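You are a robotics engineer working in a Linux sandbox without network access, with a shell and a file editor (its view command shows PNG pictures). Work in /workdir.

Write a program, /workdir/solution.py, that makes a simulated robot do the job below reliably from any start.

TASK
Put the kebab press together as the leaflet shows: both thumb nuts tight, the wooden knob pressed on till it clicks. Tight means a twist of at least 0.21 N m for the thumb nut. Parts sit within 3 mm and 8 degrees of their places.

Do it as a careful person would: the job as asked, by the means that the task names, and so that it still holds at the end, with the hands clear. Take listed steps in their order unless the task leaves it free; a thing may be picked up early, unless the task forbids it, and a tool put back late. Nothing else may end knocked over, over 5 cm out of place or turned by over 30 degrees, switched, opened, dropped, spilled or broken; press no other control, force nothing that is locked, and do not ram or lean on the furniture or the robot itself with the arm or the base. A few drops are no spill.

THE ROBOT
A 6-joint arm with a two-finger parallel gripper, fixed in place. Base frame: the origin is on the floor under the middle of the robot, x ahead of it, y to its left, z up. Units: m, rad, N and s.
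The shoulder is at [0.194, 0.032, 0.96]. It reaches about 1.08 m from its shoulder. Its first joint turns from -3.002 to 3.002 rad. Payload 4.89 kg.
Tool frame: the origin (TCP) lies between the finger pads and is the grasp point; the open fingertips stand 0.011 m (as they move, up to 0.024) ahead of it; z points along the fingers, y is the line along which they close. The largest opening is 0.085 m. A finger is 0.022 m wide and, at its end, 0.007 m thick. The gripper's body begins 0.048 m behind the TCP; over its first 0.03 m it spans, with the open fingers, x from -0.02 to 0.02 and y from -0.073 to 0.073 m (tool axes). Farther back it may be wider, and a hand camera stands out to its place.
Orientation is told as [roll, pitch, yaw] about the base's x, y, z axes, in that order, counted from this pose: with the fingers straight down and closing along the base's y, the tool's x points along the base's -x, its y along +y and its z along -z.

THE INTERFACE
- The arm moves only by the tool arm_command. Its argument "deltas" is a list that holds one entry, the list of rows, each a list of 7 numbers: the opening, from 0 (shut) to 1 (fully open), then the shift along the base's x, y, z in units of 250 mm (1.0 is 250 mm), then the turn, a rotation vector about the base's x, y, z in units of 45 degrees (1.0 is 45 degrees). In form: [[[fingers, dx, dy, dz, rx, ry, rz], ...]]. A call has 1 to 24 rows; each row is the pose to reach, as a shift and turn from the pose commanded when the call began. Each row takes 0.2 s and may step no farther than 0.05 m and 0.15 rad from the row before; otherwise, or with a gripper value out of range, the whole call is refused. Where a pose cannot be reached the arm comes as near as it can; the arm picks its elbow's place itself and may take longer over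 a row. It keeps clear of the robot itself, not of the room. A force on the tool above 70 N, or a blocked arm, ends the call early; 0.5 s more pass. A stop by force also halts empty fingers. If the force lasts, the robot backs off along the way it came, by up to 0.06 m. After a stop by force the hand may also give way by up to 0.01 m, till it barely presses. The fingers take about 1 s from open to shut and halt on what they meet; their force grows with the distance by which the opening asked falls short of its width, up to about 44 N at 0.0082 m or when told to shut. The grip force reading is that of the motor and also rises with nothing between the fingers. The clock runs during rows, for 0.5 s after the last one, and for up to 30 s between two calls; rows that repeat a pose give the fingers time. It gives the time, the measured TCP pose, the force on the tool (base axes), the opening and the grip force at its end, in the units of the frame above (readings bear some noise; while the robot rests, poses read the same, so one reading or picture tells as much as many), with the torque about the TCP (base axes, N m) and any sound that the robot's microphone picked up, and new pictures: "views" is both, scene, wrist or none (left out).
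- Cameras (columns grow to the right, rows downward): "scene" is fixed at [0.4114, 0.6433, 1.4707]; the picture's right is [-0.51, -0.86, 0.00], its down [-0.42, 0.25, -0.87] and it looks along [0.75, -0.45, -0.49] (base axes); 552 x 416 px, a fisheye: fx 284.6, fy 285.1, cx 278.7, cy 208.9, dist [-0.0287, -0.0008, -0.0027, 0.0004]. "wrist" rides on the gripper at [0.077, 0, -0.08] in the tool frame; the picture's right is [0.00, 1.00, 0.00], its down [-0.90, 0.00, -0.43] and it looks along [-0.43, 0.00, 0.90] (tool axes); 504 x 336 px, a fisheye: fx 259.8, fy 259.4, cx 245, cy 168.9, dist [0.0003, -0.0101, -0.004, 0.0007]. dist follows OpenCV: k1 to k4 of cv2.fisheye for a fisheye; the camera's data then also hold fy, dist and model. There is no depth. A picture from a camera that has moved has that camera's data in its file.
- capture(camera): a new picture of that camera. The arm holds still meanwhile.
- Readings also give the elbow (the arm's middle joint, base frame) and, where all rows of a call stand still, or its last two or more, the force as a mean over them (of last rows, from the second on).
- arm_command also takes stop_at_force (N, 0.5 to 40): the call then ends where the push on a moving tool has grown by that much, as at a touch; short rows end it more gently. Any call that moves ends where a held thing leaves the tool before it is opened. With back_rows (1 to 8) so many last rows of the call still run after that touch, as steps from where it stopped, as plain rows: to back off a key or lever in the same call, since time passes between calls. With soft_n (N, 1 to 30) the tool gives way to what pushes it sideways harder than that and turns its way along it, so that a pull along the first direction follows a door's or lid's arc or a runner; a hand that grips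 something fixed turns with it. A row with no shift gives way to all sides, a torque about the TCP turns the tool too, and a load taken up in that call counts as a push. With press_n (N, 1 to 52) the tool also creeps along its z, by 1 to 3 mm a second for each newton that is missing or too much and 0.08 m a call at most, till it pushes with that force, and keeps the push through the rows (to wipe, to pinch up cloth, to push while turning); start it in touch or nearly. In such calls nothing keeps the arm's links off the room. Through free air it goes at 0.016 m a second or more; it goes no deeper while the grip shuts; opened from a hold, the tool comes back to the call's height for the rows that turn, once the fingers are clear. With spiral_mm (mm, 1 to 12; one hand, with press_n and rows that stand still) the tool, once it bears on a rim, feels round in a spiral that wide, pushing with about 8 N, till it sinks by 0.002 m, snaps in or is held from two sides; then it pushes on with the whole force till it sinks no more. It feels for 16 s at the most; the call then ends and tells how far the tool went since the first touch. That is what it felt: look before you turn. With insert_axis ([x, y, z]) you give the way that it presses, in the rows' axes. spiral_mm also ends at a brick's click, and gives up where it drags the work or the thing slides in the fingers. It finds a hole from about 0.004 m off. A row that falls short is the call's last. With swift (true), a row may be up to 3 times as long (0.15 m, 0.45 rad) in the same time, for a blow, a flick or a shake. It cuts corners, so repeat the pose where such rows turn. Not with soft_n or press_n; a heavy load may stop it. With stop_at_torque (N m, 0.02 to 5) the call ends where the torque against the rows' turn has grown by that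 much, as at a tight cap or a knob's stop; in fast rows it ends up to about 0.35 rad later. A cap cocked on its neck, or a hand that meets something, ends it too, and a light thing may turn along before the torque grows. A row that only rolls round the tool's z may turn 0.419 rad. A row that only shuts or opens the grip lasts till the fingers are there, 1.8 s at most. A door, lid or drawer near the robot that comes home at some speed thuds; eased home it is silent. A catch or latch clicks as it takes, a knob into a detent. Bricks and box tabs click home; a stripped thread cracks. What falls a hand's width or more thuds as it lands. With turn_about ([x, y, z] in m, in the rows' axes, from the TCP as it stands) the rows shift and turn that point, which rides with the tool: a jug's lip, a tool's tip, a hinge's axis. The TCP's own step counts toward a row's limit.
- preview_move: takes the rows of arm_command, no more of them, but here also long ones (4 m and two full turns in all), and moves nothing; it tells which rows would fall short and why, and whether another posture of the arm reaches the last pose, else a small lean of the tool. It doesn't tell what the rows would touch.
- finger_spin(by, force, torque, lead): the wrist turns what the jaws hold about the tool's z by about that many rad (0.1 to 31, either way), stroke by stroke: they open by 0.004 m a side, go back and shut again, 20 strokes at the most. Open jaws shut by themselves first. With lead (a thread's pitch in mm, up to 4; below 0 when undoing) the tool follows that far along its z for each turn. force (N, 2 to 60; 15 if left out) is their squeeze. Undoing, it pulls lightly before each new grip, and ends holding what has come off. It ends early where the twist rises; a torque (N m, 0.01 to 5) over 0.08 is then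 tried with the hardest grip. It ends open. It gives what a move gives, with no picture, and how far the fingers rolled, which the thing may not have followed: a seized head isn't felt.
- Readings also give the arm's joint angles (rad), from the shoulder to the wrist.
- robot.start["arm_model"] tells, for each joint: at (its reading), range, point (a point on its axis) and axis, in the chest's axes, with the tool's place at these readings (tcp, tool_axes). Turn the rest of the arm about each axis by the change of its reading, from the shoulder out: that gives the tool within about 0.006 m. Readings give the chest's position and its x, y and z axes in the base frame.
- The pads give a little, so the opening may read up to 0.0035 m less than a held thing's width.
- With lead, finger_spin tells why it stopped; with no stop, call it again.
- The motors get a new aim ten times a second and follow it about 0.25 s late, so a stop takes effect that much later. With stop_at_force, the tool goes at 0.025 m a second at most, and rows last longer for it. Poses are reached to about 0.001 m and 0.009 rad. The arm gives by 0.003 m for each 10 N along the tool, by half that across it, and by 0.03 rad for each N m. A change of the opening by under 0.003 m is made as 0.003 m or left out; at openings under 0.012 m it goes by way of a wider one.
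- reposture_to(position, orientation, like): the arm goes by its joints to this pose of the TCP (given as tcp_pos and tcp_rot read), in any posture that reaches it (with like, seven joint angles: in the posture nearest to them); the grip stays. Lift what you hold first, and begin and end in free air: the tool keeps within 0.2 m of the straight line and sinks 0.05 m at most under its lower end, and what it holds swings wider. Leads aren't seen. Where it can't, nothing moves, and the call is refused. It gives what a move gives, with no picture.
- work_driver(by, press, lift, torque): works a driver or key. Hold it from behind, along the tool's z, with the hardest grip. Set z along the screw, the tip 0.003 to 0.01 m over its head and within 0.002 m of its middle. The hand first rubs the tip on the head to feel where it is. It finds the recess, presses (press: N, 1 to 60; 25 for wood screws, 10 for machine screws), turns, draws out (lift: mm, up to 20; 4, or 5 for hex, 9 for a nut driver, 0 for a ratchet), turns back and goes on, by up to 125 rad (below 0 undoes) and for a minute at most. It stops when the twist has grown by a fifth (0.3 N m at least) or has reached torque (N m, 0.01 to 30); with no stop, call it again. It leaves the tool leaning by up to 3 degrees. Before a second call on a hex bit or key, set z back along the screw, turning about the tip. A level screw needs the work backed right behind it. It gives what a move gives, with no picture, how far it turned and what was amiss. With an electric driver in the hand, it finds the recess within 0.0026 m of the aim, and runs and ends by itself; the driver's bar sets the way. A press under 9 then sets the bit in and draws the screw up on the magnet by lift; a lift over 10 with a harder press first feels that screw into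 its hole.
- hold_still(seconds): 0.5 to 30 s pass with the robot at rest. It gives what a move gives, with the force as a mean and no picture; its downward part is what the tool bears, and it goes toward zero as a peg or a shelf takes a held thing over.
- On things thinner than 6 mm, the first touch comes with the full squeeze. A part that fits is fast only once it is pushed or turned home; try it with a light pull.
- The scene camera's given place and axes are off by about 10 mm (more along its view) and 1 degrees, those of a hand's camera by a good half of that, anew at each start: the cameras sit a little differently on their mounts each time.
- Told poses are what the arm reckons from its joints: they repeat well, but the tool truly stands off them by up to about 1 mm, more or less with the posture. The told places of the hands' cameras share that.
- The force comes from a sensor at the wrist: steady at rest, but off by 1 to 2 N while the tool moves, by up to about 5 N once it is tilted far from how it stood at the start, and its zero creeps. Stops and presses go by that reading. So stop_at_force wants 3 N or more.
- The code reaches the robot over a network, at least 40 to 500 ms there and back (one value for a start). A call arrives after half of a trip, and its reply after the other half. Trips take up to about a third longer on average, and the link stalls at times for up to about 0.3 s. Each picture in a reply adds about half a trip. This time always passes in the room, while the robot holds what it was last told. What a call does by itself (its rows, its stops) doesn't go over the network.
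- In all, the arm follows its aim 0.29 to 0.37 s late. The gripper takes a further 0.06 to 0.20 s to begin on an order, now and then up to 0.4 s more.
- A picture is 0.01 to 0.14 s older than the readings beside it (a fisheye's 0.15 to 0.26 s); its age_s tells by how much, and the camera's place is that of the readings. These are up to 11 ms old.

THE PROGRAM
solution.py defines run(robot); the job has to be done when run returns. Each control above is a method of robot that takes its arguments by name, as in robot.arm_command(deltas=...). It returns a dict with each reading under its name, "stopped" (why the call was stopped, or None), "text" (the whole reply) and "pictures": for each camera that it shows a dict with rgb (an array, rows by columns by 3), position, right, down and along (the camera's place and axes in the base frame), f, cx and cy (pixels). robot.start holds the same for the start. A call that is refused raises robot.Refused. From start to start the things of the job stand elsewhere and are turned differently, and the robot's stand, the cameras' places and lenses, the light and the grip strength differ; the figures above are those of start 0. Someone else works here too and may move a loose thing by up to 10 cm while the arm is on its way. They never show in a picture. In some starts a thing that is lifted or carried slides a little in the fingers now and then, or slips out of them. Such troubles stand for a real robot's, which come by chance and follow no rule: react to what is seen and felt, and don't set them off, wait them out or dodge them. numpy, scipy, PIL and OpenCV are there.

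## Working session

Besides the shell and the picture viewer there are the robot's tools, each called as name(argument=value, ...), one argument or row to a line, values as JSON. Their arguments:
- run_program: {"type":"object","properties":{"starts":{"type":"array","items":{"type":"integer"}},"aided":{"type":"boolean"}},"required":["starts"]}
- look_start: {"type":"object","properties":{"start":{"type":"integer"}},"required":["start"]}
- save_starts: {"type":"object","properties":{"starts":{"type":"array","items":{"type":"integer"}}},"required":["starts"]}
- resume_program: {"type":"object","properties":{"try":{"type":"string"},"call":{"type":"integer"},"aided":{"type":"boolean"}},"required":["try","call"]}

Start 0 reads:
clock: 0.0
tcp_pos: [0.3157, -0.4988, 1.0452]
tcp_rot: [-0.004, 0.0, 0.002]
force: [0.0, 0.0, 0.0]
moment: [0.0, 0.0, 0.0]
width: 0.0852
grasp_force: 0.1
joint angles: [-1.339, 0.148, 0.0, 1.663, 1.815, 1.571, -1.34]
elbow: [0.081, -0.06, 1.3798]
chest position: [0.0001, -0.0, 0.96]
chest axes: [[1.0, 0.0004, 0.0], [-0.0004, 1.0, 0.0], [0.0, 0.0, 1.0]]
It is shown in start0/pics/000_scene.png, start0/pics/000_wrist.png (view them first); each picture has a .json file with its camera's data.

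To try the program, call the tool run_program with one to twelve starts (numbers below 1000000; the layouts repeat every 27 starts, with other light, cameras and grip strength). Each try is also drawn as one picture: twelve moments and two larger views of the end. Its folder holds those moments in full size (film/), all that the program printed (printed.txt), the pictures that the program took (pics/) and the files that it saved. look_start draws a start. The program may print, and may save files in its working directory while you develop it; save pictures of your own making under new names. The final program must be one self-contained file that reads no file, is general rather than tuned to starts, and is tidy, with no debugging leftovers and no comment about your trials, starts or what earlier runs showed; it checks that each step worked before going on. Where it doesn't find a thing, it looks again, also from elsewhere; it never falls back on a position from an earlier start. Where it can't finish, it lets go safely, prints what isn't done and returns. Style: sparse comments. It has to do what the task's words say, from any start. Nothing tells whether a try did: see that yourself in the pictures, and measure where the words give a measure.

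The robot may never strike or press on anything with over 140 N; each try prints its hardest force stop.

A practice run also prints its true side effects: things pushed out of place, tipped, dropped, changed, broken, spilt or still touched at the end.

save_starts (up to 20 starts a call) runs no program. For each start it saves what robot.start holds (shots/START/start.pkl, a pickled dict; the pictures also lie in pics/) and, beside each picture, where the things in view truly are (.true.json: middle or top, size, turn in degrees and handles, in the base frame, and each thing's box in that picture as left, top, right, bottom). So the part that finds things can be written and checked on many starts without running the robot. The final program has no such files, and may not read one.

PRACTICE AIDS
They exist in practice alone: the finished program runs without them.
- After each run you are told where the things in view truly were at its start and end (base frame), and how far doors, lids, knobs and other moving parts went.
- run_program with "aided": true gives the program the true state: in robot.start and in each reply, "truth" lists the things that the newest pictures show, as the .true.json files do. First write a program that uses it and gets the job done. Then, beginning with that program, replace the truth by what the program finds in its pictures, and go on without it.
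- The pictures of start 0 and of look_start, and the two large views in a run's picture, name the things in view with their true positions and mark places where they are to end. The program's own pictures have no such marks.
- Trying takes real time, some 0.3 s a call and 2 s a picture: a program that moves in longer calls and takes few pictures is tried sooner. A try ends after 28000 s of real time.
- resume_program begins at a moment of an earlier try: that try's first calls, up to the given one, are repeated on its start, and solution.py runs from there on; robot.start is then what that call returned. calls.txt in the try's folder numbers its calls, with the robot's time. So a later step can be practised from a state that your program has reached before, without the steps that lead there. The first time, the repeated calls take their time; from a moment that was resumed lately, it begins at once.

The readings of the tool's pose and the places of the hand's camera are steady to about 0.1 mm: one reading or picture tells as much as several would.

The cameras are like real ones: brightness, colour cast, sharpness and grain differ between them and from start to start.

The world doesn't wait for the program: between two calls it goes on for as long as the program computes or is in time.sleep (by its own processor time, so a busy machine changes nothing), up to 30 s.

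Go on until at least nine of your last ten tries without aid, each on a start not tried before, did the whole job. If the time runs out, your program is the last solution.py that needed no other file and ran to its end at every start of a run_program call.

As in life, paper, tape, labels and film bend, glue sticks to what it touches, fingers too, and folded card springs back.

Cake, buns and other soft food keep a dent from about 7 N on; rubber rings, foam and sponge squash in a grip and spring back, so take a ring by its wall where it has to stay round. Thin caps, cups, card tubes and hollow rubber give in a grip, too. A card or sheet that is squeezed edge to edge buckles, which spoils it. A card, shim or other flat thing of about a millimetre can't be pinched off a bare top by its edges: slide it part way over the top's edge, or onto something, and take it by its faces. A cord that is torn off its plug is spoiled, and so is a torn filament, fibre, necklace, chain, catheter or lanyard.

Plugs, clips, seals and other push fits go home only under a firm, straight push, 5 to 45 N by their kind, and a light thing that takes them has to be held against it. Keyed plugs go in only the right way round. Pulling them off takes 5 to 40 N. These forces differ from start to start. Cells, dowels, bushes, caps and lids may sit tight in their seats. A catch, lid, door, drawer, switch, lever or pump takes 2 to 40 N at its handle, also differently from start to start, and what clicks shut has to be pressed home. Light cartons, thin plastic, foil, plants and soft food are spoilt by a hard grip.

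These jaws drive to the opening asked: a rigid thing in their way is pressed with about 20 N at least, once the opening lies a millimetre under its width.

```bash
cd /workdir; ls -laR . | head -50; cat start0/pics/*.json
```

```text
.:
total 16
drwxr-xr-x  4 agent agent 4096 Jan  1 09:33 .
drwxr-xr-x 22 root  root  4096 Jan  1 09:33 ..
drwxr-xr-x  2 agent agent 4096 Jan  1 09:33 pics
drwxr-xr-x  3 agent agent 4096 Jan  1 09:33 start0

./pics:
total 8
drwxr-xr-x 2 agent agent 4096 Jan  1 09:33 .
drwxr-xr-x 4 agent agent 4096 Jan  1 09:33 ..

./start0:
total 12
drwxr-xr-x 3 agent agent 4096 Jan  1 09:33 .
drwxr-xr-x 4 agent agent 4096 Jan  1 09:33 ..
drwxr-xr-x 2 agent agent 4096 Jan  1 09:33 pics

./start0/pics:
total 572
drwxr-xr-x 2 agent agent   4096 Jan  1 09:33 .
drwxr-xr-x 3 agent agent   4096 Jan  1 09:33 ..
-rw-r--r-- 1 agent agent    277 Jan  1  1970 000_scene.json
-rw-r--r-- 1 agent agent 322402 Jan  1  1970 000_scene.png
-rw-r--r-- 1 agent agent    273 Jan  1  1970 000_wrist.json
-rw-r--r-- 1 agent agent 242941 Jan  1  1970 000_wrist.png
{"position": [0.4114, 0.6433, 1.4707], "right": [-0.5096, -0.8604, 0.0], "down": [-0.4183, 0.2477, -0.8739], "along": [0.7519, -0.4453, -0.4861], "f": 284.6, "cx": 278.7, "cy": 208.9, "fy": 285.1, "dist": [-0.0287, -0.0008, -0.0027, 0.0004], "model": "fisheye", "age_s": 0.191}{"position": [0.2397, -0.4982, 1.1252], "right": [-0.001, 1.0, -0.0033], "down": [0.9027, 0.0024, 0.4305], "along": [0.4305, -0.0025, -0.9027], "f": 259.8, "cx": 245.0, "cy": 168.9, "fy": 259.4, "dist": [0.0003, -0.0101, -0.004, 0.0007], "model": "fisheye", "age_s": 0.153}
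```

View /workdir/start0/pics/000_scene.png

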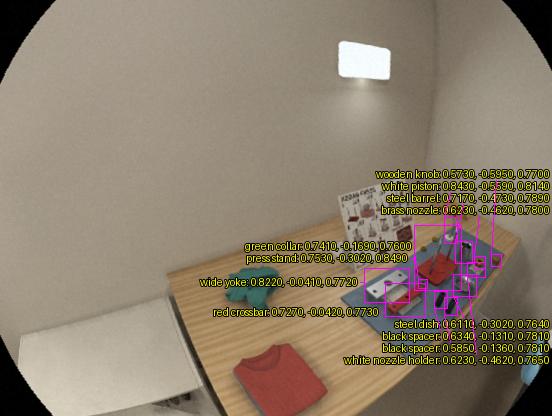

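View /workdir/start0/pics/000_wrist.png

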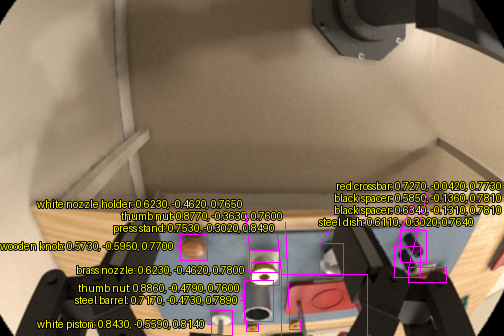

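save_starts(
  starts=[0,1,2,3,4,5,6,7,8,9,10,11,12,13],
)

```text
shots/0: start.pkl, pics/000_scene.true.json, pics/000_wrist.true.json
shots/1: start.pkl, pics/000_scene.true.json, pics/000_wrist.true.json
shots/2: start.pkl, pics/000_scene.true.json, pics/000_wrist.true.json
shots/3: start.pkl, pics/000_scene.true.json, pics/000_wrist.true.json
shots/4: start.pkl, pics/000_scene.true.json, pics/000_wrist.true.json
shots/5: start.pkl, pics/000_scene.true.json, pics/000_wrist.true.json
shots/6: start.pkl, pics/000_scene.true.json, pics/000_wrist.true.json
shots/7: start.pkl, pics/000_scene.true.json, pics/000_wrist.true.json
shots/8: start.pkl, pics/000_scene.true.json, pics/000_wrist.true.json
shots/9: start.pkl, pics/000_scene.true.json, pics/000_wrist.true.json
shots/10: start.pkl, pics/000_scene.true.json, pics/000_wrist.true.json
shots/11: start.pkl, pics/000_scene.true.json, pics/000_wrist.true.json
shots/12: start.pkl, pics/000_scene.true.json, pics/000_wrist.true.json
shots/13: start.pkl, pics/000_scene.true.json, pics/000_wrist.true.json
```

look_start(
  start=1,
)

```text
clock: 0.0
tcp_pos: [0.4041, 0.4255, 1.0911]
tcp_rot: [0.002, 0.0, -0.002]
force: [0.0, 0.0, 0.0]
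moment: [0.0, 0.0, 0.0]
width: 0.0851
grasp_force: 0.1
joint angles: [0.642, 0.098, 0.0, 1.6, 1.698, 1.571, 0.644]
elbow: [0.089, 0.03, 1.3832]
chest position: [-0.0, 0.0001, 0.96]
chest axes: [[1.0, 0.0, 0.0], [0.0, 1.0, 0.0], [0.0, 0.0, 1.0]]
pictures: runs/002_start1/pics/000_scene.png, runs/002_start1/pics/000_wrist.png
```

```bash
cd /workdir; cat shots/0/pics/000_scene.true.json; echo; cat shots/0/pics/000_wrist.true.json; echo; ls shots/0/pics; python3 -c "
import pickle
d=pickle.load(open('shots/0/start.pkl','rb'))
for k,v in d.items():
    if k!='pictures': print(k,v)
for k,v in d['pictures'].items(): print(k,{a:(b if a!='rgb' else b.shape) for a,b in v.items()})
"; nproc; free -g; python3 -V; pip list 2>/dev/null
```

```text
{"time_s": 0.0, "things": [{"name": "press stand", "centre": [0.753, -0.302, 0.849], "size": [0.2, 0.124, 0.194], "yaw": -90.0, "tilt": 0, "foot_top_z": [0.752, 0.946], "box": [414, 225, 461, 290]}, {"name": "steel dish", "centre": [0.611, -0.302, 0.764], "size": [0.092, 0.09, 0.023], "yaw": -90.0, "tilt": 0, "foot_top_z": [0.752, 0.775], "box": [453, 274, 476, 296]}, {"name": "black spacer", "centre": [0.634, -0.131, 0.781], "size": [0.025, 0.025, 0.058], "yaw": 136.0, "tilt": 0, "foot_top_z": [0.752, 0.81], "box": [434, 291, 447, 308]}, {"name": "black spacer", "centre": [0.585, -0.136, 0.781], "size": [0.025, 0.025, 0.058], "yaw": 95.0, "tilt": 0, "foot_top_z": [0.752, 0.81], "box": [444, 297, 457, 315]}, {"name": "wide yoke", "centre": [0.822, -0.041, 0.772], "size": [0.18, 0.058, 0.012], "yaw": -90.0, "tilt": 0, "foot_top_z": [0.766, 0.778], "box": [364, 268, 409, 302]}, {"name": "brass nozzle", "centre": [0.623, -0.462, 0.78], "size": [0.05, 0.05, 0.04], "yaw": -90.0, "tilt": 0, "foot_top_z": [0.76, 0.8], "box": [474, 256, 485, 268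]}, {"name": "steel barrel", "centre": [0.717, -0.473, 0.789], "size": [0.058, 0.058, 0.075], "yaw": -156.0, "tilt": 0, "foot_top_z": [0.752, 0.827], "box": [455, 241, 472, 263]}, {"name": "white piston", "centre": [0.843, -0.559, 0.814], "size": [0.05, 0.05, 0.125], "yaw": 100.0, "tilt": 0, "foot_top_z": [0.752, 0.877], "box": [444, 217, 457, 243]}, {"name": "red crossbar", "centre": [0.727, -0.042, 0.773], "size": [0.18, 0.034, 0.014], "yaw": -90.0, "tilt": 0, "foot_top_z": [0.766, 0.78], "box": [385, 283, 425, 316]}, {"name": "green collar", "centre": [0.741, -0.169, 0.76], "size": [0.032, 0.032, 0.016], "yaw": -160.0, "tilt": 0, "foot_top_z": [0.752, 0.768], "box": [418, 279, 427, 288]}, {"name": "thumb nut", "centre": [0.877, -0.363, 0.76], "size": [0.03, 0.03, 0.016], "yaw": 124.0, "tilt": 0, "foot_top_z": [0.752, 0.768]}, {"name": "thumb nut", "centre": [0.886, -0.479, 0.76], "size": [0.03, 0.03, 0.016], "yaw": 50.0, "tilt": 0, "foot_top_z": [0.752, 0.768]}, {"name": "wooden knob", "centre": [0.573, -0.595, 0.77], "size": [0.048, 0.048, 0.036], "yaw": 101.0, "tilt": 0, "foot_top_z": [0.752, 0.788], "box": [491, 254, 501, 266]}, {"name": "white nozzle holder", "centre": [0.623, -0.462, 0.765], "size": [0.06, 0.06, 0.026], "yaw": -90.0, "tilt": 0, "foot_top_z": [0.752, 0.778], "box": [467, 262, 485, 277]}]}
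{"time_s": 0.0, "things": [{"name": "press stand", "centre": [0.753, -0.302, 0.849], "size": [0.2, 0.124, 0.194], "yaw": -90.0, "tilt": 0, "foot_top_z": [0.752, 0.946], "box": [281, 274, 367, 342]}, {"name": "steel dish", "centre": [0.611, -0.302, 0.764], "size": [0.092, 0.09, 0.023], "yaw": -90.0, "tilt": 0, "foot_top_z": [0.752, 0.775], "box": [319, 243, 343, 277]}, {"name": "black spacer", "centre": [0.634, -0.131, 0.781], "size": [0.025, 0.025, 0.058], "yaw": 136.0, "tilt": 0, "foot_top_z": [0.752, 0.81], "box": [394, 246, 420, 277]}, {"name": "black spacer", "centre": [0.585, -0.136, 0.781], "size": [0.025, 0.025, 0.058], "yaw": 95.0, "tilt": 0, "foot_top_z": [0.752, 0.81], "box": [400, 230, 426, 262]}, {"name": "wide yoke", "centre": [0.822, -0.041, 0.772], "size": [0.18, 0.058, 0.012], "yaw": -90.0, "tilt": 0, "foot_top_z": [0.766, 0.778]}, {"name": "brass nozzle", "centre": [0.623, -0.462, 0.78], "size": [0.05, 0.05, 0.04], "yaw": -90.0, "tilt": 0, "foot_top_z": [0.76, 0.8], "box": [251, 262, 279, 285]}, {"name": "steel barrel", "centre": [0.717, -0.473, 0.789], "size": [0.058, 0.058, 0.075], "yaw": -156.0, "tilt": 0, "foot_top_z": [0.752, 0.827], "box": [244, 280, 273, 321]}, {"name": "white piston", "centre": [0.843, -0.559, 0.814], "size": [0.05, 0.05, 0.125], "yaw": 100.0, "tilt": 0, "foot_top_z": [0.752, 0.877], "box": [211, 310, 232, 335]}, {"name": "red crossbar", "centre": [0.727, -0.042, 0.773], "size": [0.18, 0.034, 0.014], "yaw": -90.0, "tilt": 0, "foot_top_z": [0.766, 0.78], "box": [408, 267, 446, 282]}, {"name": "green collar", "centre": [0.741, -0.169, 0.76], "size": [0.032, 0.032, 0.016], "yaw": -160.0, "tilt": 0, "foot_top_z": [0.752, 0.768]}, {"name": "thumb nut", "centre": [0.877, -0.363, 0.76], "size": [0.03, 0.03, 0.016], "yaw": 124.0, "tilt":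 0, "foot_top_z": [0.752, 0.768], "box": [289, 319, 300, 329]}, {"name": "thumb nut", "centre": [0.886, -0.479, 0.76], "size": [0.03, 0.03, 0.016], "yaw": 50.0, "tilt": 0, "foot_top_z": [0.752, 0.768], "box": [246, 323, 258, 331]}, {"name": "wooden knob", "centre": [0.573, -0.595, 0.77], "size": [0.048, 0.048, 0.036], "yaw": 101.0, "tilt": 0, "foot_top_z": [0.752, 0.788], "box": [180, 234, 207, 260]}, {"name": "white nozzle holder", "centre": [0.623, -0.462, 0.765], "size": [0.06, 0.06, 0.026], "yaw": -90.0, "tilt": 0, "foot_top_z": [0.752, 0.778], "box": [249, 250, 279, 272]}]}
000_scene.json
000_scene.png
000_scene.true.json
000_wrist.json
000_wrist.png
000_wrist.true.json
stopped None
text clock: 0.0
tcp_pos: [0.3157, -0.4988, 1.0452]
tcp_rot: [-0.004, 0.0, 0.002]
force: [0.0, 0.0, 0.0]
moment: [0.0, 0.0, 0.0]
width: 0.0852
grasp_force: 0.1
joint angles: [-1.339, 0.148, 0.0, 1.663, 1.815, 1.571, -1.34]
elbow: [0.081, -0.06, 1.3798]
chest position: [0.0001, -0.0, 0.96]
chest axes: [[1.0, 0.0004, 0.0], [-0.0004, 1.0, 0.0], [0.0, 0.0, 1.0]]
clock 0.0
tcp_pos [0.3157, -0.4988, 1.0452]
tcp_rot [-0.004, 0.0, 0.002]
force [0.0, 0.0, 0.0]
moment [0.0, 0.0, 0.0]
width 0.0852
grasp_force 0.1
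joint angles [-1.339, 0.148, 0.0, 1.663, 1.815, 1.571, -1.34]
elbow [0.081, -0.06, 1.3798]
chest position [0.0001, -0.0, 0.96]
chest axes [[1.0, 0.0004, 0.0], [-0.0004, 1.0, 0.0], [0.0, 0.0, 1.0]]
arm_model {'at': [-1.33902, 0.14853, 0.0, 1.66295, 1.81462, 1.57115, -1.33971], 'range': [[-2.96706, 2.96706], [-1.65806, 1.95477], [0.0, 0.0], [0.03491, 2.86234], [-1.15192, 4.76475], [-2.96706, 2.96706], [-3.05433, 3.05433]], 'point': [[0.06, 0.0, 0.0], [0.1943, 0.0317, 0.0], [0.1943, 0.0317, 0.0], [0.0813, -0.0596, 0.4203], [0.1687, -0.4301, 0.3269], [0.2923, -0.4009, 0.3269], [0.3154, -0.4986, 0.2272]], 'axis': [[0.0, 0.0, 1.0], [0.9732, 0.2298, 0.0], [0.0, 0.0, 0.0], [0.9732, 0.2298, 0.0], [-0.9732, -0.2298, 0.0], [-0.2298, 0.9732, -0.0031], [0.0003, -0.0031, -1.0]], 'slides': [False, False, False, False, False, False, False], 'tcp': [0.3154, -0.499, 0.0851], 'tool_axes': [[-1.0, -0.0008, -0.0003], [-0.0008, 1.0, -0.0031], [0.0003, -0.0031, -1.0]]}
scene {'position': array([0.4114, 0.6433, 1.4707]), 'right': array([-0.5096, -0.8604,  0.    ]), 'down': array([-0.4183,  0.2477, -0.8739]), 'along': array([ 0.7519, -0.4453, -0.4861]), 'f': 284.6, 'cx': 278.7, 'cy': 208.9, 'fy': 285.1, 'dist': array([-0.0287, -0.0008, -0.0027,  0.0004]), 'model': 'fisheye', 'age_s': 0.191, 'rgb': (416, 552, 3)}
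wrist {'position': array([ 0.2397, -0.4982,  1.1252]), 'right': array([-0.001 ,  1.    , -0.0033]), 'down': array([0.9027, 0.0024, 0.4305]), 'along': array([ 0.4305, -0.0025, -0.9027]), 'f': 259.8, 'cx': 245.0, 'cy': 168.9, 'fy': 259.4, 'dist': array([ 0.0003, -0.0101, -0.004 ,  0.0007]), 'model': 'fisheye', 'age_s': 0.153, 'rgb': (336, 504, 3)}
2
               total        used        free      shared  buff/cache   available
Mem:               3           0           3           0           0           3
Swap:              0           0           0
Python 3.13.15
```

View /workdir/runs/002_start1/pics/000_scene.png

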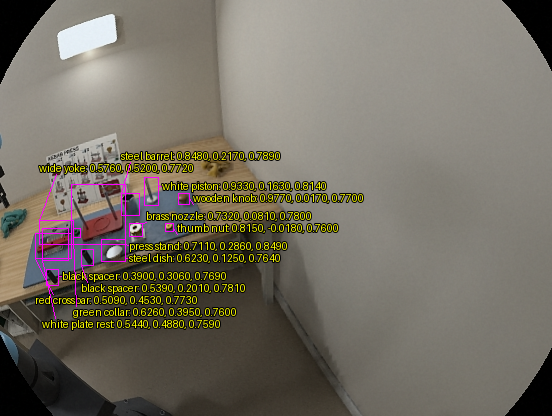

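View /workdir/runs/002_start1/pics/000_wrist.png

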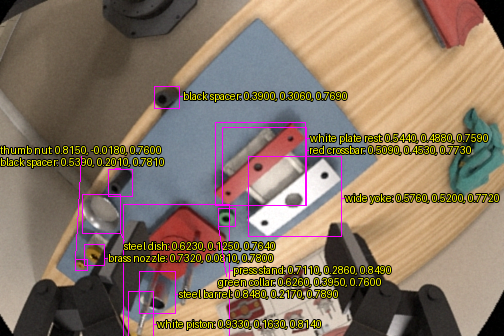

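save_starts(
  starts=[14,15,16,17,18,19,20,21,22,23,24,25,26],
)

```text
shots/14: start.pkl, pics/000_scene.true.json, pics/000_wrist.true.json
shots/15: start.pkl, pics/000_scene.true.json, pics/000_wrist.true.json
shots/16: start.pkl, pics/000_scene.true.json, pics/000_wrist.true.json
shots/17: start.pkl, pics/000_scene.true.json, pics/000_wrist.true.json
shots/18: start.pkl, pics/000_scene.true.json, pics/000_wrist.true.json
shots/19: start.pkl, pics/000_scene.true.json, pics/000_wrist.true.json
shots/20: start.pkl, pics/000_scene.true.json, pics/000_wrist.true.json
shots/21: start.pkl, pics/000_scene.true.json, pics/000_wrist.true.json
shots/22: start.pkl, pics/000_scene.true.json, pics/000_wrist.true.json
shots/23: start.pkl, pics/000_scene.true.json, pics/000_wrist.true.json
shots/24: start.pkl, pics/000_scene.true.json, pics/000_wrist.true.json
shots/25: start.pkl, pics/000_scene.true.json, pics/000_wrist.true.json
shots/26: start.pkl, pics/000_scene.true.json, pics/000_wrist.true.json
```

```bash
cd /workdir; python3 -c "
import json,pickle
for s in range(14):
    d=pickle.load(open(f'shots/{s}/start.pkl','rb'))
    print('== start',s,d['tcp_pos'],d['tcp_rot'],d['pictures']['scene']['position'], d['arm_model']['point'][1], d['chest position'])
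    seen=set()
    for c in ['scene','wrist']:
        for t in json.load(open(f'shots/{s}/pics/000_{c}.true.json'))['things']:
            k=(t['name'],tuple(t['centre']))
            if k in seen: continue
            seen.add(k)
            print('  ',t['name'],t['centre'],t['size'],t['yaw'],t['tilt'],t['foot_top_z'],{a:b for a,b in t.items() if a not in ('name','centre','size','yaw','tilt','foot_top_z','box')})
"
```

```text
== start 0 [0.3157, -0.4988, 1.0452] [-0.004, 0.0, 0.002] [0.4114 0.6433 1.4707] [0.1943, 0.0317, 0.0] [0.0001, -0.0, 0.96]
   press stand [0.753, -0.302, 0.849] [0.2, 0.124, 0.194] -90.0 0 [0.752, 0.946] {}
   steel dish [0.611, -0.302, 0.764] [0.092, 0.09, 0.023] -90.0 0 [0.752, 0.775] {}
   black spacer [0.634, -0.131, 0.781] [0.025, 0.025, 0.058] 136.0 0 [0.752, 0.81] {}
   black spacer [0.585, -0.136, 0.781] [0.025, 0.025, 0.058] 95.0 0 [0.752, 0.81] {}
   wide yoke [0.822, -0.041, 0.772] [0.18, 0.058, 0.012] -90.0 0 [0.766, 0.778] {}
   brass nozzle [0.623, -0.462, 0.78] [0.05, 0.05, 0.04] -90.0 0 [0.76, 0.8] {}
   steel barrel [0.717, -0.473, 0.789] [0.058, 0.058, 0.075] -156.0 0 [0.752, 0.827] {}
   white piston [0.843, -0.559, 0.814] [0.05, 0.05, 0.125] 100.0 0 [0.752, 0.877] {}
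   red crossbar [0.727, -0.042, 0.773] [0.18, 0.034, 0.014] -90.0 0 [0.766, 0.78] {}
   green collar [0.741, -0.169, 0.76] [0.032, 0.032, 0.016] -160.0 0 [0.752, 0.768] {}
   thumb nut [0.877, -0.363, 0.76] [0.03, 0.03, 0.016] 124.0 0 [0.752, 0.768] {}
   thumb nut [0.886, -0.479, 0.76] [0.03, 0.03, 0.016] 50.0 0 [0.752, 0.768] {}
   wooden knob [0.573, -0.595, 0.77] [0.048, 0.048, 0.036] 101.0 0 [0.752, 0.788] {}
   white nozzle holder [0.623, -0.462, 0.765] [0.06, 0.06, 0.026] -90.0 0 [0.752, 0.778] {}
== start 1 [0.4041, 0.4255, 1.0911] [0.002, 0.0, -0.002] [ 0.231  -0.6463  1.4684] [-0.0227, 0.1104, 0.0] [-0.0, 0.0001, 0.96]
   press stand [0.711, 0.286, 0.849] [0.2, 0.124, 0.194] -45.0 0 [0.752, 0.946] {}
   steel dish [0.623, 0.125, 0.764] [0.092, 0.09, 0.023] 117.0 0 [0.752, 0.775] {}
   black spacer [0.39, 0.306, 0.769] [0.025, 0.025, 0.058] -131.0 0 [0.74, 0.798] {}
   black spacer [0.539, 0.201, 0.781] [0.025, 0.025, 0.058] 175.0 0 [0.752, 0.81] {}
   wide yoke [0.576, 0.52, 0.772] [0.18, 0.058, 0.012] -45.0 0 [0.766, 0.778] {}
   brass nozzle [0.732, 0.081, 0.78] [0.05, 0.05, 0.04] -45.0 0 [0.76, 0.8] {}
   steel barrel [0.848, 0.217, 0.789] [0.058, 0.058, 0.075] 127.0 0 [0.752, 0.827] {}
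   white piston [0.933, 0.163, 0.814] [0.05, 0.05, 0.125] -124.0 0 [0.752, 0.877] {}
   red crossbar [0.509, 0.453, 0.773] [0.18, 0.034, 0.014] -45.0 0 [0.766, 0.78] {}
   green collar [0.626, 0.395, 0.76] [0.032, 0.032, 0.016] -64.0 0 [0.752, 0.768] {}
   thumb nut [0.815, -0.018, 0.76] [0.03, 0.03, 0.016] 20.0 0 [0.752, 0.768] {}
   wooden knob [0.977, 0.017, 0.77] [0.048, 0.048, 0.036] -166.0 0 [0.752, 0.788] {}
   white plate rest [0.544, 0.488, 0.759] [0.11, 0.17, 0.014] -45.0 0 [0.752, 0.766] {}
== start 2 [0.2559, -0.3525, 1.0816] [0.0, 0.0, 0.0] [ 0.3964 -0.6484  1.4637] [0.196, 0.0232, 0.0] [0.0001, 0.0, 0.96]
   press stand [0.728, -0.28, 0.849] [0.2, 0.124, 0.194] 106.0 0 [0.752, 0.946] {}
   steel dish [0.532, -0.158, 0.764] [0.092, 0.09, 0.023] 101.0 0 [0.752, 0.775] {}
   black spacer [0.628, -0.104, 0.781] [0.025, 0.025, 0.058] 27.0 0 [0.752, 0.81] {}
   black spacer [0.735, -0.067, 0.781] [0.025, 0.025, 0.058] 143.0 0 [0.752, 0.81] {}
   wide yoke [0.917, -0.109, 0.772] [0.18, 0.058, 0.012] -136.0 0 [0.766, 0.778] {}
   brass nozzle [0.476, -0.259, 0.78] [0.05, 0.05, 0.04] -136.0 0 [0.76, 0.8] {}
   steel barrel [0.63, -0.468, 0.789] [0.058, 0.058, 0.075] -174.0 0 [0.752, 0.827] {}
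   white piston [0.522, -0.524, 0.814] [0.05, 0.05, 0.125] 55.0 0 [0.752, 0.877] {}
   red crossbar [0.85, -0.041, 0.773] [0.18, 0.034, 0.014] -136.0 0 [0.766, 0.78] {}
   green collar [0.835, 0.15, 0.76] [0.032, 0.032, 0.016] 57.0 0 [0.752, 0.768] {}
   thumb nut [0.398, -0.363, 0.76] [0.03, 0.03, 0.016] 168.0 0 [0.752, 0.768] {}
   thumb nut [0.504, -0.341, 0.76] [0.03, 0.03, 0.016] -126.0 0 [0.752, 0.768] {}
   wooden knob [0.322, -0.416, 0.77] [0.048, 0.048, 0.036] 146.0 0 [0.752, 0.788] {}
   white nozzle holder [0.476, -0.259, 0.765] [0.06, 0.06, 0.026] -136.0 0 [0.752, 0.778] {}
== start 3 [0.5643, 0.2608, 1.08] [0.0, -0.001, 0.0] [ 0.062  -0.5022  1.3092] [0.0273, 0.1341, 0.0] [-0.0001, -0.0001, 0.96]
   press stand [0.705, -0.15, 0.849] [0.2, 0.124, 0.194] -90.0 0 [0.752, 0.946] {}
   steel dish [0.53, -0.174, 0.764] [0.092, 0.09, 0.023] 95.0 0 [0.752, 0.775] {}
   black spacer [0.55, -0.055, 0.781] [0.025, 0.025, 0.058] -69.0 0 [0.752, 0.81] {}
   black spacer [0.886, -0.082, 0.753] [0.025, 0.025, 0.058] 85.0 90 [0.736, 0.769] {}
   wide yoke [0.775, 0.11, 0.772] [0.18, 0.058, 0.012] -90.0 0 [0.766, 0.778] {}
   brass nozzle [0.575, -0.31, 0.78] [0.05, 0.05, 0.04] -90.0 0 [0.76, 0.8] {}
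   steel barrel [0.822, -0.247, 0.789] [0.058, 0.058, 0.075] -173.0 0 [0.752, 0.827] {}
   white piston [0.641, -0.388, 0.814] [0.05, 0.05, 0.125] 161.0 0 [0.752, 0.877] {}
   red crossbar [0.68, 0.11, 0.773] [0.18, 0.034, 0.014] -90.0 0 [0.766, 0.78] {}
   green collar [0.59, 0.029, 0.76] [0.032, 0.032, 0.016] 85.0 0 [0.752, 0.768] {}
   thumb nut [0.6, -0.494, 0.76] [0.03, 0.03, 0.016] -170.0 0 [0.752, 0.768] {}
   thumb nut [0.673, -0.32, 0.76] [0.03, 0.03, 0.016] 125.0 0 [0.752, 0.768] {}
   wooden knob [0.55, -0.566, 0.77] [0.048, 0.048, 0.036] 103.0 0 [0.752, 0.788] {}
   white plate rest [0.73, 0.11, 0.759] [0.11, 0.17, 0.014] -90.0 0 [0.752, 0.766] {}
== start 4 [0.5459, 0.1263, 1.022] [0.0, 0.0, 0.002] [ 0.2285 -0.4898  1.4712] [0.0623, 0.138, 0.0] [-0.0, -0.0, 0.9599]
   press stand [0.813, -0.26, 0.849] [0.2, 0.124, 0.194] -151.0 0 [0.752, 0.946] {}
   steel dish [0.583, -0.24, 0.764] [0.092, 0.09, 0.023] 114.0 0 [0.752, 0.775] {}
   black spacer [0.564, -0.007, 0.781] [0.025, 0.025, 0.058] -62.0 0 [0.752, 0.81] {}
   black spacer [0.673, 0.107, 0.781] [0.025, 0.025, 0.058] -17.0 0 [0.752, 0.81] {}
   wide yoke [0.823, 0.004, 0.772] [0.18, 0.058, 0.012] -90.0 0 [0.766, 0.778] {}
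   brass nozzle [0.619, -0.414, 0.78] [0.05, 0.05, 0.04] -90.0 0 [0.76, 0.8] {}
   steel barrel [0.727, -0.437, 0.789] [0.058, 0.058, 0.075] -113.0 0 [0.752, 0.827] {}
   white piston [0.861, -0.407, 0.814] [0.05, 0.05, 0.125] 108.0 0 [0.752, 0.877] {}
   red crossbar [0.728, 0.005, 0.773] [0.18, 0.034, 0.014] -90.0 0 [0.766, 0.78] {}
   green collar [0.562, -0.062, 0.76] [0.032, 0.032, 0.016] 155.0 0 [0.752, 0.768] {}
   thumb nut [0.607, -0.565, 0.76] [0.03, 0.03, 0.016] 7.0 0 [0.752, 0.768] {}
   thumb nut [0.727, -0.583, 0.76] [0.03, 0.03, 0.016] 144.0 0 [0.752, 0.768] {}
   wooden knob [0.751, -0.669, 0.77] [0.048, 0.048, 0.036] -27.0 0 [0.752, 0.788] {}
   white plate rest [0.778, 0.005, 0.759] [0.11, 0.17, 0.014] -90.0 0 [0.752, 0.766] {}
== start 5 [0.3815, 0.2516, 1.0929] [0.0, -0.002, 0.0] [0.4032 0.4853 1.3195] [0.0154, 0.1306, 0.0] [-0.0001, -0.0001, 0.9601]
   press stand [0.763, -0.132, 0.849] [0.2, 0.124, 0.194] 80.0 0 [0.752, 0.946] {}
   steel dish [0.617, -0.116, 0.764] [0.092, 0.09, 0.023] -90.0 0 [0.752, 0.775] {}
   black spacer [0.606, 0.207, 0.781] [0.025, 0.025, 0.058] 161.0 0 [0.752, 0.81] {}
   black spacer [0.574, -0.008, 0.781] [0.025, 0.025, 0.058] -116.0 0 [0.752, 0.81] {}
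   wide yoke [0.831, 0.143, 0.772] [0.18, 0.058, 0.012] -90.0 0 [0.766, 0.778] {}
   brass nozzle [0.628, -0.276, 0.78] [0.05, 0.05, 0.04] -90.0 0 [0.76, 0.8] {}
   steel barrel [0.805, -0.305, 0.789] [0.058, 0.058, 0.075] 95.0 0 [0.752, 0.827] {}
   white piston [0.791, -0.429, 0.814] [0.05, 0.05, 0.125] 2.0 0 [0.752, 0.877] {}
   red crossbar [0.736, 0.143, 0.773] [0.18, 0.034, 0.014] -90.0 0 [0.766, 0.78] {}
   green collar [0.671, 0.178, 0.76] [0.032, 0.032, 0.016] 171.0 0 [0.752, 0.768] {}
   thumb nut [0.642, -0.406, 0.76] [0.03, 0.03, 0.016] -105.0 0 [0.752, 0.768] {}
   wooden knob [0.625, -0.526, 0.77] [0.048, 0.048, 0.036] -150.0 0 [0.752, 0.788] {}
== start 6 [0.3382, -0.5126, 1.0139] [-0.002, 0.0, 0.0] [0.4101 0.4961 1.4674] [0.1932, 0.0362, 0.0] [0.0001, 0.0, 0.96]
   press stand [0.708, -0.2, 0.849] [0.2, 0.124, 0.194] -90.0 0 [0.752, 0.946] {}
   steel dish [0.549, -0.244, 0.764] [0.092, 0.09, 0.023] 31.0 0 [0.752, 0.775] {}
   black spacer [0.578, -0.142, 0.781] [0.025, 0.025, 0.058] -178.0 0 [0.752, 0.81] {}
   black spacer [0.506, 0.137, 0.781] [0.025, 0.025, 0.058] 80.0 0 [0.752, 0.81] {}
   wide yoke [0.775, 0.061, 0.772] [0.18, 0.058, 0.012] -90.0 0 [0.766, 0.778] {}
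   brass nozzle [0.579, -0.361, 0.78] [0.05, 0.05, 0.04] -90.0 0 [0.76, 0.8] {}
   steel barrel [0.83, -0.333, 0.789] [0.058, 0.058, 0.075] -65.0 0 [0.752, 0.827] {}
   white piston [0.617, -0.507, 0.814] [0.05, 0.05, 0.125] -150.0 0 [0.752, 0.877] {}
   red crossbar [0.68, 0.06, 0.773] [0.18, 0.034, 0.014] -90.0 0 [0.766, 0.78] {}
   green collar [0.763, -0.063, 0.76] [0.032, 0.032, 0.016] -22.0 0 [0.752, 0.768] {}
   thumb nut [0.825, -0.417, 0.76] [0.03, 0.03, 0.016] 46.0 0 [0.752, 0.768] {}
   thumb nut [0.687, -0.509, 0.76] [0.03, 0.03, 0.016] -44.0 0 [0.752, 0.768] {}
   wooden knob [0.773, -0.557, 0.77] [0.048, 0.048, 0.036] -166.0 0 [0.752, 0.788] {}
   white nozzle holder [0.579, -0.361, 0.765] [0.06, 0.06, 0.026] -90.0 0 [0.752, 0.778] {}
== start 7 [0.1579, -0.4182, 1.0133] [0.0, 0.0, 0.0] [0.4065 0.4959 1.3051] [0.1975, -0.012, 0.0] [0.0001, 0.0001, 0.9601]
   press stand [0.762, -0.304, 0.849] [0.2, 0.124, 0.194] -93.0 0 [0.752, 0.946] {}
   steel dish [0.589, -0.315, 0.764] [0.092, 0.09, 0.023] 160.0 0 [0.752, 0.775] {}
   black spacer [0.893, -0.23, 0.781] [0.025, 0.025, 0.058] -6.0 0 [0.752, 0.81] {}
   black spacer [0.71, -0.164, 0.781] [0.025, 0.025, 0.058] 41.0 0 [0.752, 0.81] {}
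   wide yoke [0.846, -0.048, 0.772] [0.18, 0.058, 0.012] -93.0 0 [0.766, 0.778] {}
   brass nozzle [0.624, -0.457, 0.78] [0.05, 0.05, 0.04] -93.0 0 [0.76, 0.8] {}
   steel barrel [0.721, -0.502, 0.789] [0.058, 0.058, 0.075] 113.0 0 [0.752, 0.827] {}
   white piston [0.882, -0.409, 0.814] [0.05, 0.05, 0.125] 84.0 0 [0.752, 0.877] {}
   red crossbar [0.751, -0.043, 0.773] [0.18, 0.034, 0.014] -93.0 0 [0.766, 0.78] {}
   green collar [0.601, 0.002, 0.76] [0.032, 0.032, 0.016] -116.0 0 [0.752, 0.768] {}
   thumb nut [0.669, -0.574, 0.76] [0.03, 0.03, 0.016] -138.0 0 [0.752, 0.768] {}
   thumb nut [0.851, -0.54, 0.76] [0.03, 0.03, 0.016] -32.0 0 [0.752, 0.768] {}
   wooden knob [0.633, -0.692, 0.77] [0.048, 0.048, 0.036] -29.0 0 [0.752, 0.788] {}
== start 8 [0.4497, 0.2753, 1.0658] [0.0, 0.0, 0.0] [0.3962 0.6441 1.4648] [0.0152, 0.1305, 0.0] [-0.0001, -0.0, 0.96]
   press stand [0.559, 0.404, 0.849] [0.2, 0.124, 0.194] -103.0 0 [0.752, 0.946] {}
   steel dish [0.415, 0.276, 0.764] [0.092, 0.09, 0.023] -44.0 0 [0.752, 0.775] {}
   black spacer [0.264, 0.384, 0.781] [0.025, 0.025, 0.058] 115.0 0 [0.752, 0.81] {}
   black spacer [0.358, 0.363, 0.781] [0.025, 0.025, 0.058] 103.0 0 [0.752, 0.81] {}
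   wide yoke [0.393, 0.631, 0.772] [0.18, 0.058, 0.012] -46.0 0 [0.766, 0.778] {}
   brass nozzle [0.54, 0.19, 0.78] [0.05, 0.05, 0.04] -46.0 0 [0.76, 0.8] {}
   steel barrel [0.599, 0.115, 0.789] [0.058, 0.058, 0.075] -157.0 0 [0.752, 0.827] {}
   white piston [0.703, 0.183, 0.814] [0.05, 0.05, 0.125] 133.0 0 [0.752, 0.877] {}
   red crossbar [0.324, 0.565, 0.773] [0.18, 0.034, 0.014] -46.0 0 [0.766, 0.78] {}
   green collar [0.247, 0.53, 0.76] [0.032, 0.032, 0.016] 64.0 0 [0.752, 0.768] {}
   thumb nut [0.728, 0.252, 0.76] [0.03, 0.03, 0.016] 154.0 0 [0.752, 0.768] {}
   thumb nut [0.696, 0.089, 0.76] [0.03, 0.03, 0.016] -126.0 0 [0.752, 0.768] {}
   wooden knob [0.784, 0.122, 0.77] [0.048, 0.048, 0.036] -29.0 0 [0.752, 0.788] {}
   white nozzle holder [0.54, 0.19, 0.765] [0.06, 0.06, 0.026] -46.0 0 [0.752, 0.778] {}
   blue prep board [0.501, 0.374, 0.746] [0.86, 0.34, 0.012] -46.0 0 [0.74, 0.752] {}
== start 9 [0.5328, -0.0902, 1.0574] [0.0, 0.0, 0.002] [ 0.4095 -0.6455  1.4664] [0.1227, 0.1229, 0.0] [0.0001, 0.0001, 0.96]
   press stand [0.868, -0.235, 0.849] [0.2, 0.124, 0.194] -73.0 0 [0.752, 0.946] {}
   steel dish [0.704, -0.214, 0.764] [0.092, 0.09, 0.023] -173.0 0 [0.752, 0.775] {}
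   black spacer [0.646, -0.006, 0.781] [0.025, 0.025, 0.058] -147.0 0 [0.752, 0.81] {}
   black spacer [0.677, -0.088, 0.781] [0.025, 0.025, 0.058] -13.0 0 [0.752, 0.81] {}
   wide yoke [0.875, 0.068, 0.772] [0.18, 0.058, 0.012] -90.0 0 [0.766, 0.778] {}
   brass nozzle [0.675, -0.352, 0.78] [0.05, 0.05, 0.04] -90.0 0 [0.76, 0.8] {}
   steel barrel [0.794, -0.435, 0.789] [0.058, 0.058, 0.075] -163.0 0 [0.752, 0.827] {}
   white piston [0.837, -0.539, 0.814] [0.05, 0.05, 0.125] -115.0 0 [0.752, 0.877] {}
   red crossbar [0.78, 0.068, 0.773] [0.18, 0.034, 0.014] -90.0 0 [0.766, 0.78] {}
   green collar [0.594, -0.168, 0.755] [0.032, 0.032, 0.016] -18.0 31 [0.738, 0.772] {}
   thumb nut [0.661, -0.518, 0.76] [0.03, 0.03, 0.016] -77.0 0 [0.752, 0.768] {}
   thumb nut [0.726, -0.512, 0.76] [0.03, 0.03, 0.016] -68.0 0 [0.752, 0.768] {}
   wooden knob [0.702, -0.611, 0.77] [0.048, 0.048, 0.036] 134.0 0 [0.752, 0.788] {}
   blue prep board [0.775, -0.192, 0.746] [0.86, 0.34, 0.012] -90.0 0 [0.74, 0.752] {}
   white nozzle holder [0.675, -0.352, 0.765] [0.06, 0.06, 0.026] -90.0 0 [0.752, 0.778] {}
== start 10 [0.3753, -0.2275, 1.1053] [0.0, 0.002, 0.0] [ 0.4112 -0.4956  1.3081] [0.1744, 0.0772, 0.0] [-0.0001, -0.0, 0.9599]
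   press stand [0.752, -0.278, 0.849] [0.2, 0.124, 0.194] -98.0 0 [0.752, 0.946] {}
   steel dish [0.532, -0.294, 0.764] [0.092, 0.09, 0.023] -25.0 0 [0.752, 0.775] {}
   black spacer [0.625, -0.105, 0.781] [0.025, 0.025, 0.058] 127.0 0 [0.752, 0.81] {}
   black spacer [0.601, -0.031, 0.781] [0.025, 0.025, 0.058] -176.0 0 [0.752, 0.81] {}
   wide yoke [0.775, 0.01, 0.772] [0.18, 0.058, 0.012] -90.0 0 [0.766, 0.778] {}
   brass nozzle [0.575, -0.41, 0.78] [0.05, 0.05, 0.04] -90.0 0 [0.76, 0.8] {}
   steel barrel [0.643, -0.55, 0.789] [0.058, 0.058, 0.075] -18.0 0 [0.752, 0.827] {}
   white piston [0.777, -0.53, 0.814] [0.05, 0.05, 0.125] -94.0 0 [0.752, 0.877] {}
   red crossbar [0.68, 0.01, 0.773] [0.18, 0.034, 0.014] -90.0 0 [0.766, 0.78] {}
   green collar [0.859, 0.066, 0.754] [0.032, 0.032, 0.016] 159.0 26 [0.738, 0.77] {}
   thumb nut [0.726, -0.459, 0.76] [0.03, 0.03, 0.016] 23.0 0 [0.752, 0.768] {}
   thumb nut [0.831, -0.44, 0.76] [0.03, 0.03, 0.016] -165.0 0 [0.752, 0.768] {}
   wooden knob [0.788, -0.617, 0.77] [0.048, 0.048, 0.036] -23.0 0 [0.752, 0.788] {}
   white nozzle holder [0.575, -0.41, 0.765] [0.06, 0.06, 0.026] -90.0 0 [0.752, 0.778] {}
== start 11 [0.4745, -0.3428, 1.0098] [0.0, 0.0, 0.0] [0.2282 0.4974 1.3056] [0.1716, 0.0811, 0.0] [0.0001, -0.0001, 0.96]
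   press stand [0.705, -0.25, 0.849] [0.2, 0.124, 0.194] -90.0 0 [0.752, 0.946] {}
   steel dish [0.563, -0.25, 0.764] [0.092, 0.09, 0.023] -90.0 0 [0.752, 0.775] {}
   black spacer [0.597, -0.106, 0.781] [0.025, 0.025, 0.058] -63.0 0 [0.752, 0.81] {}
   black spacer [0.784, -0.107, 0.781] [0.025, 0.025, 0.058] 10.0 0 [0.752, 0.81] {}
   wide yoke [0.775, 0.01, 0.772] [0.18, 0.058, 0.012] -90.0 0 [0.766, 0.778] {}
   brass nozzle [0.575, -0.41, 0.78] [0.05, 0.05, 0.04] -90.0 0 [0.76, 0.8] {}
   steel barrel [0.836, -0.323, 0.789] [0.058, 0.058, 0.075] 36.0 0 [0.752, 0.827] {}
   white piston [0.6, -0.563, 0.814] [0.05, 0.05, 0.125] -20.0 0 [0.752, 0.877] {}
   red crossbar [0.68, 0.01, 0.773] [0.18, 0.034, 0.014] -90.0 0 [0.766, 0.78] {}
   green collar [0.614, 0.092, 0.76] [0.032, 0.032, 0.016] 172.0 0 [0.752, 0.768] {}
   thumb nut [0.814, -0.571, 0.76] [0.03, 0.03, 0.016] 156.0 0 [0.752, 0.768] {}
   thumb nut [0.665, -0.415, 0.76] [0.03, 0.03, 0.016] 176.0 0 [0.752, 0.768] {}
   wooden knob [0.745, -0.634, 0.77] [0.048, 0.048, 0.036] -169.0 0 [0.752, 0.788] {}
   white nozzle holder [0.575, -0.41, 0.765] [0.06, 0.06, 0.026] -90.0 0 [0.752, 0.778] {}
   blue prep board [0.675, -0.25, 0.746] [0.86, 0.34, 0.012] -90.0 0 [0.74, 0.752] {}
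== start 12 [0.2213, -0.3979, 1.0422] [0.002, 0.002, 0.0] [ 0.4061 -0.643   1.4664] [0.1977, 0.0095, 0.0] [0.0, 0.0001, 0.9601]
   press stand [0.706, -0.223, 0.849] [0.2, 0.124, 0.194] 28.0 0 [0.752, 0.946] {}
   steel dish [0.485, -0.219, 0.764] [0.092, 0.09, 0.023] 9.0 0 [0.752, 0.775] {}
   black spacer [0.571, -0.032, 0.781] [0.025, 0.025, 0.058] 29.0 0 [0.752, 0.81] {}
   black spacer [0.557, -0.117, 0.781] [0.025, 0.025, 0.058] -171.0 0 [0.752, 0.81] {}
   wide yoke [0.725, 0.06, 0.772] [0.18, 0.058, 0.012] -90.0 0 [0.766, 0.778] {}
   brass nozzle [0.525, -0.36, 0.78] [0.05, 0.05, 0.04] -90.0 0 [0.76, 0.8] {}
   steel barrel [0.512, -0.55, 0.789] [0.058, 0.058, 0.075] -118.0 0 [0.752, 0.827] {}
   white piston [0.717, -0.53, 0.814] [0.05, 0.05, 0.125] -127.0 0 [0.752, 0.877] {}
   red crossbar [0.63, 0.06, 0.773] [0.18, 0.034, 0.014] -90.0 0 [0.766, 0.78] {}
   green collar [0.467, -0.023, 0.76] [0.032, 0.032, 0.016] 79.0 0 [0.752, 0.768] {}
   thumb nut [0.599, -0.453, 0.76] [0.03, 0.03, 0.016] -28.0 0 [0.752, 0.768] {}
   thumb nut [0.618, -0.516, 0.76] [0.03, 0.03, 0.016] 110.0 0 [0.752, 0.768] {}
   wooden knob [0.57, -0.702, 0.758] [0.048, 0.048, 0.036] 63.0 180 [0.74, 0.776] {}
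   white nozzle holder [0.525, -0.36, 0.765] [0.06, 0.06, 0.026] -90.0 0 [0.752, 0.778] {}
== start 13 [0.3088, -0.3155, 1.0767] [-0.002, 0.002, 0.002] [0.4093 0.645  1.3072] [0.1906, 0.0445, 0.0] [-0.0, -0.0, 0.9598]
   press stand [0.804, -0.146, 0.849] [0.2, 0.124, 0.194] -90.0 0 [0.752, 0.946] {}
   steel dish [0.662, -0.146, 0.764] [0.092, 0.09, 0.023] -90.0 0 [0.752, 0.775] {}
   black spacer [0.61, 0.183, 0.781] [0.025, 0.025, 0.058] -86.0 0 [0.752, 0.81] {}
   black spacer [0.724, 0.224, 0.781] [0.025, 0.025, 0.058] 159.0 0 [0.752, 0.81] {}
   wide yoke [0.873, 0.115, 0.772] [0.18, 0.058, 0.012] -90.0 0 [0.766, 0.778] {}
   brass nozzle [0.675, -0.306, 0.78] [0.05, 0.05, 0.04] -90.0 0 [0.76, 0.8] {}
   steel barrel [0.875, -0.295, 0.789] [0.058, 0.058, 0.075] -178.0 0 [0.752, 0.827] {}
   white piston [0.921, -0.41, 0.814] [0.05, 0.05, 0.125] 89.0 0 [0.752, 0.877] {}
   red crossbar [0.778, 0.114, 0.773] [0.18, 0.034, 0.014] -90.0 0 [0.766, 0.78] {}
   green collar [0.627, -0.049, 0.76] [0.032, 0.032, 0.016] 169.0 0 [0.752, 0.768] {}
   thumb nut [0.809, -0.377, 0.76] [0.03, 0.03, 0.016] -94.0 0 [0.752, 0.768] {}
   thumb nut [0.908, -0.478, 0.76] [0.03, 0.03, 0.016] 99.0 0 [0.752, 0.768] {}
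   wooden knob [0.763, -0.543, 0.77] [0.048, 0.048, 0.036] -111.0 0 [0.752, 0.788] {}
```

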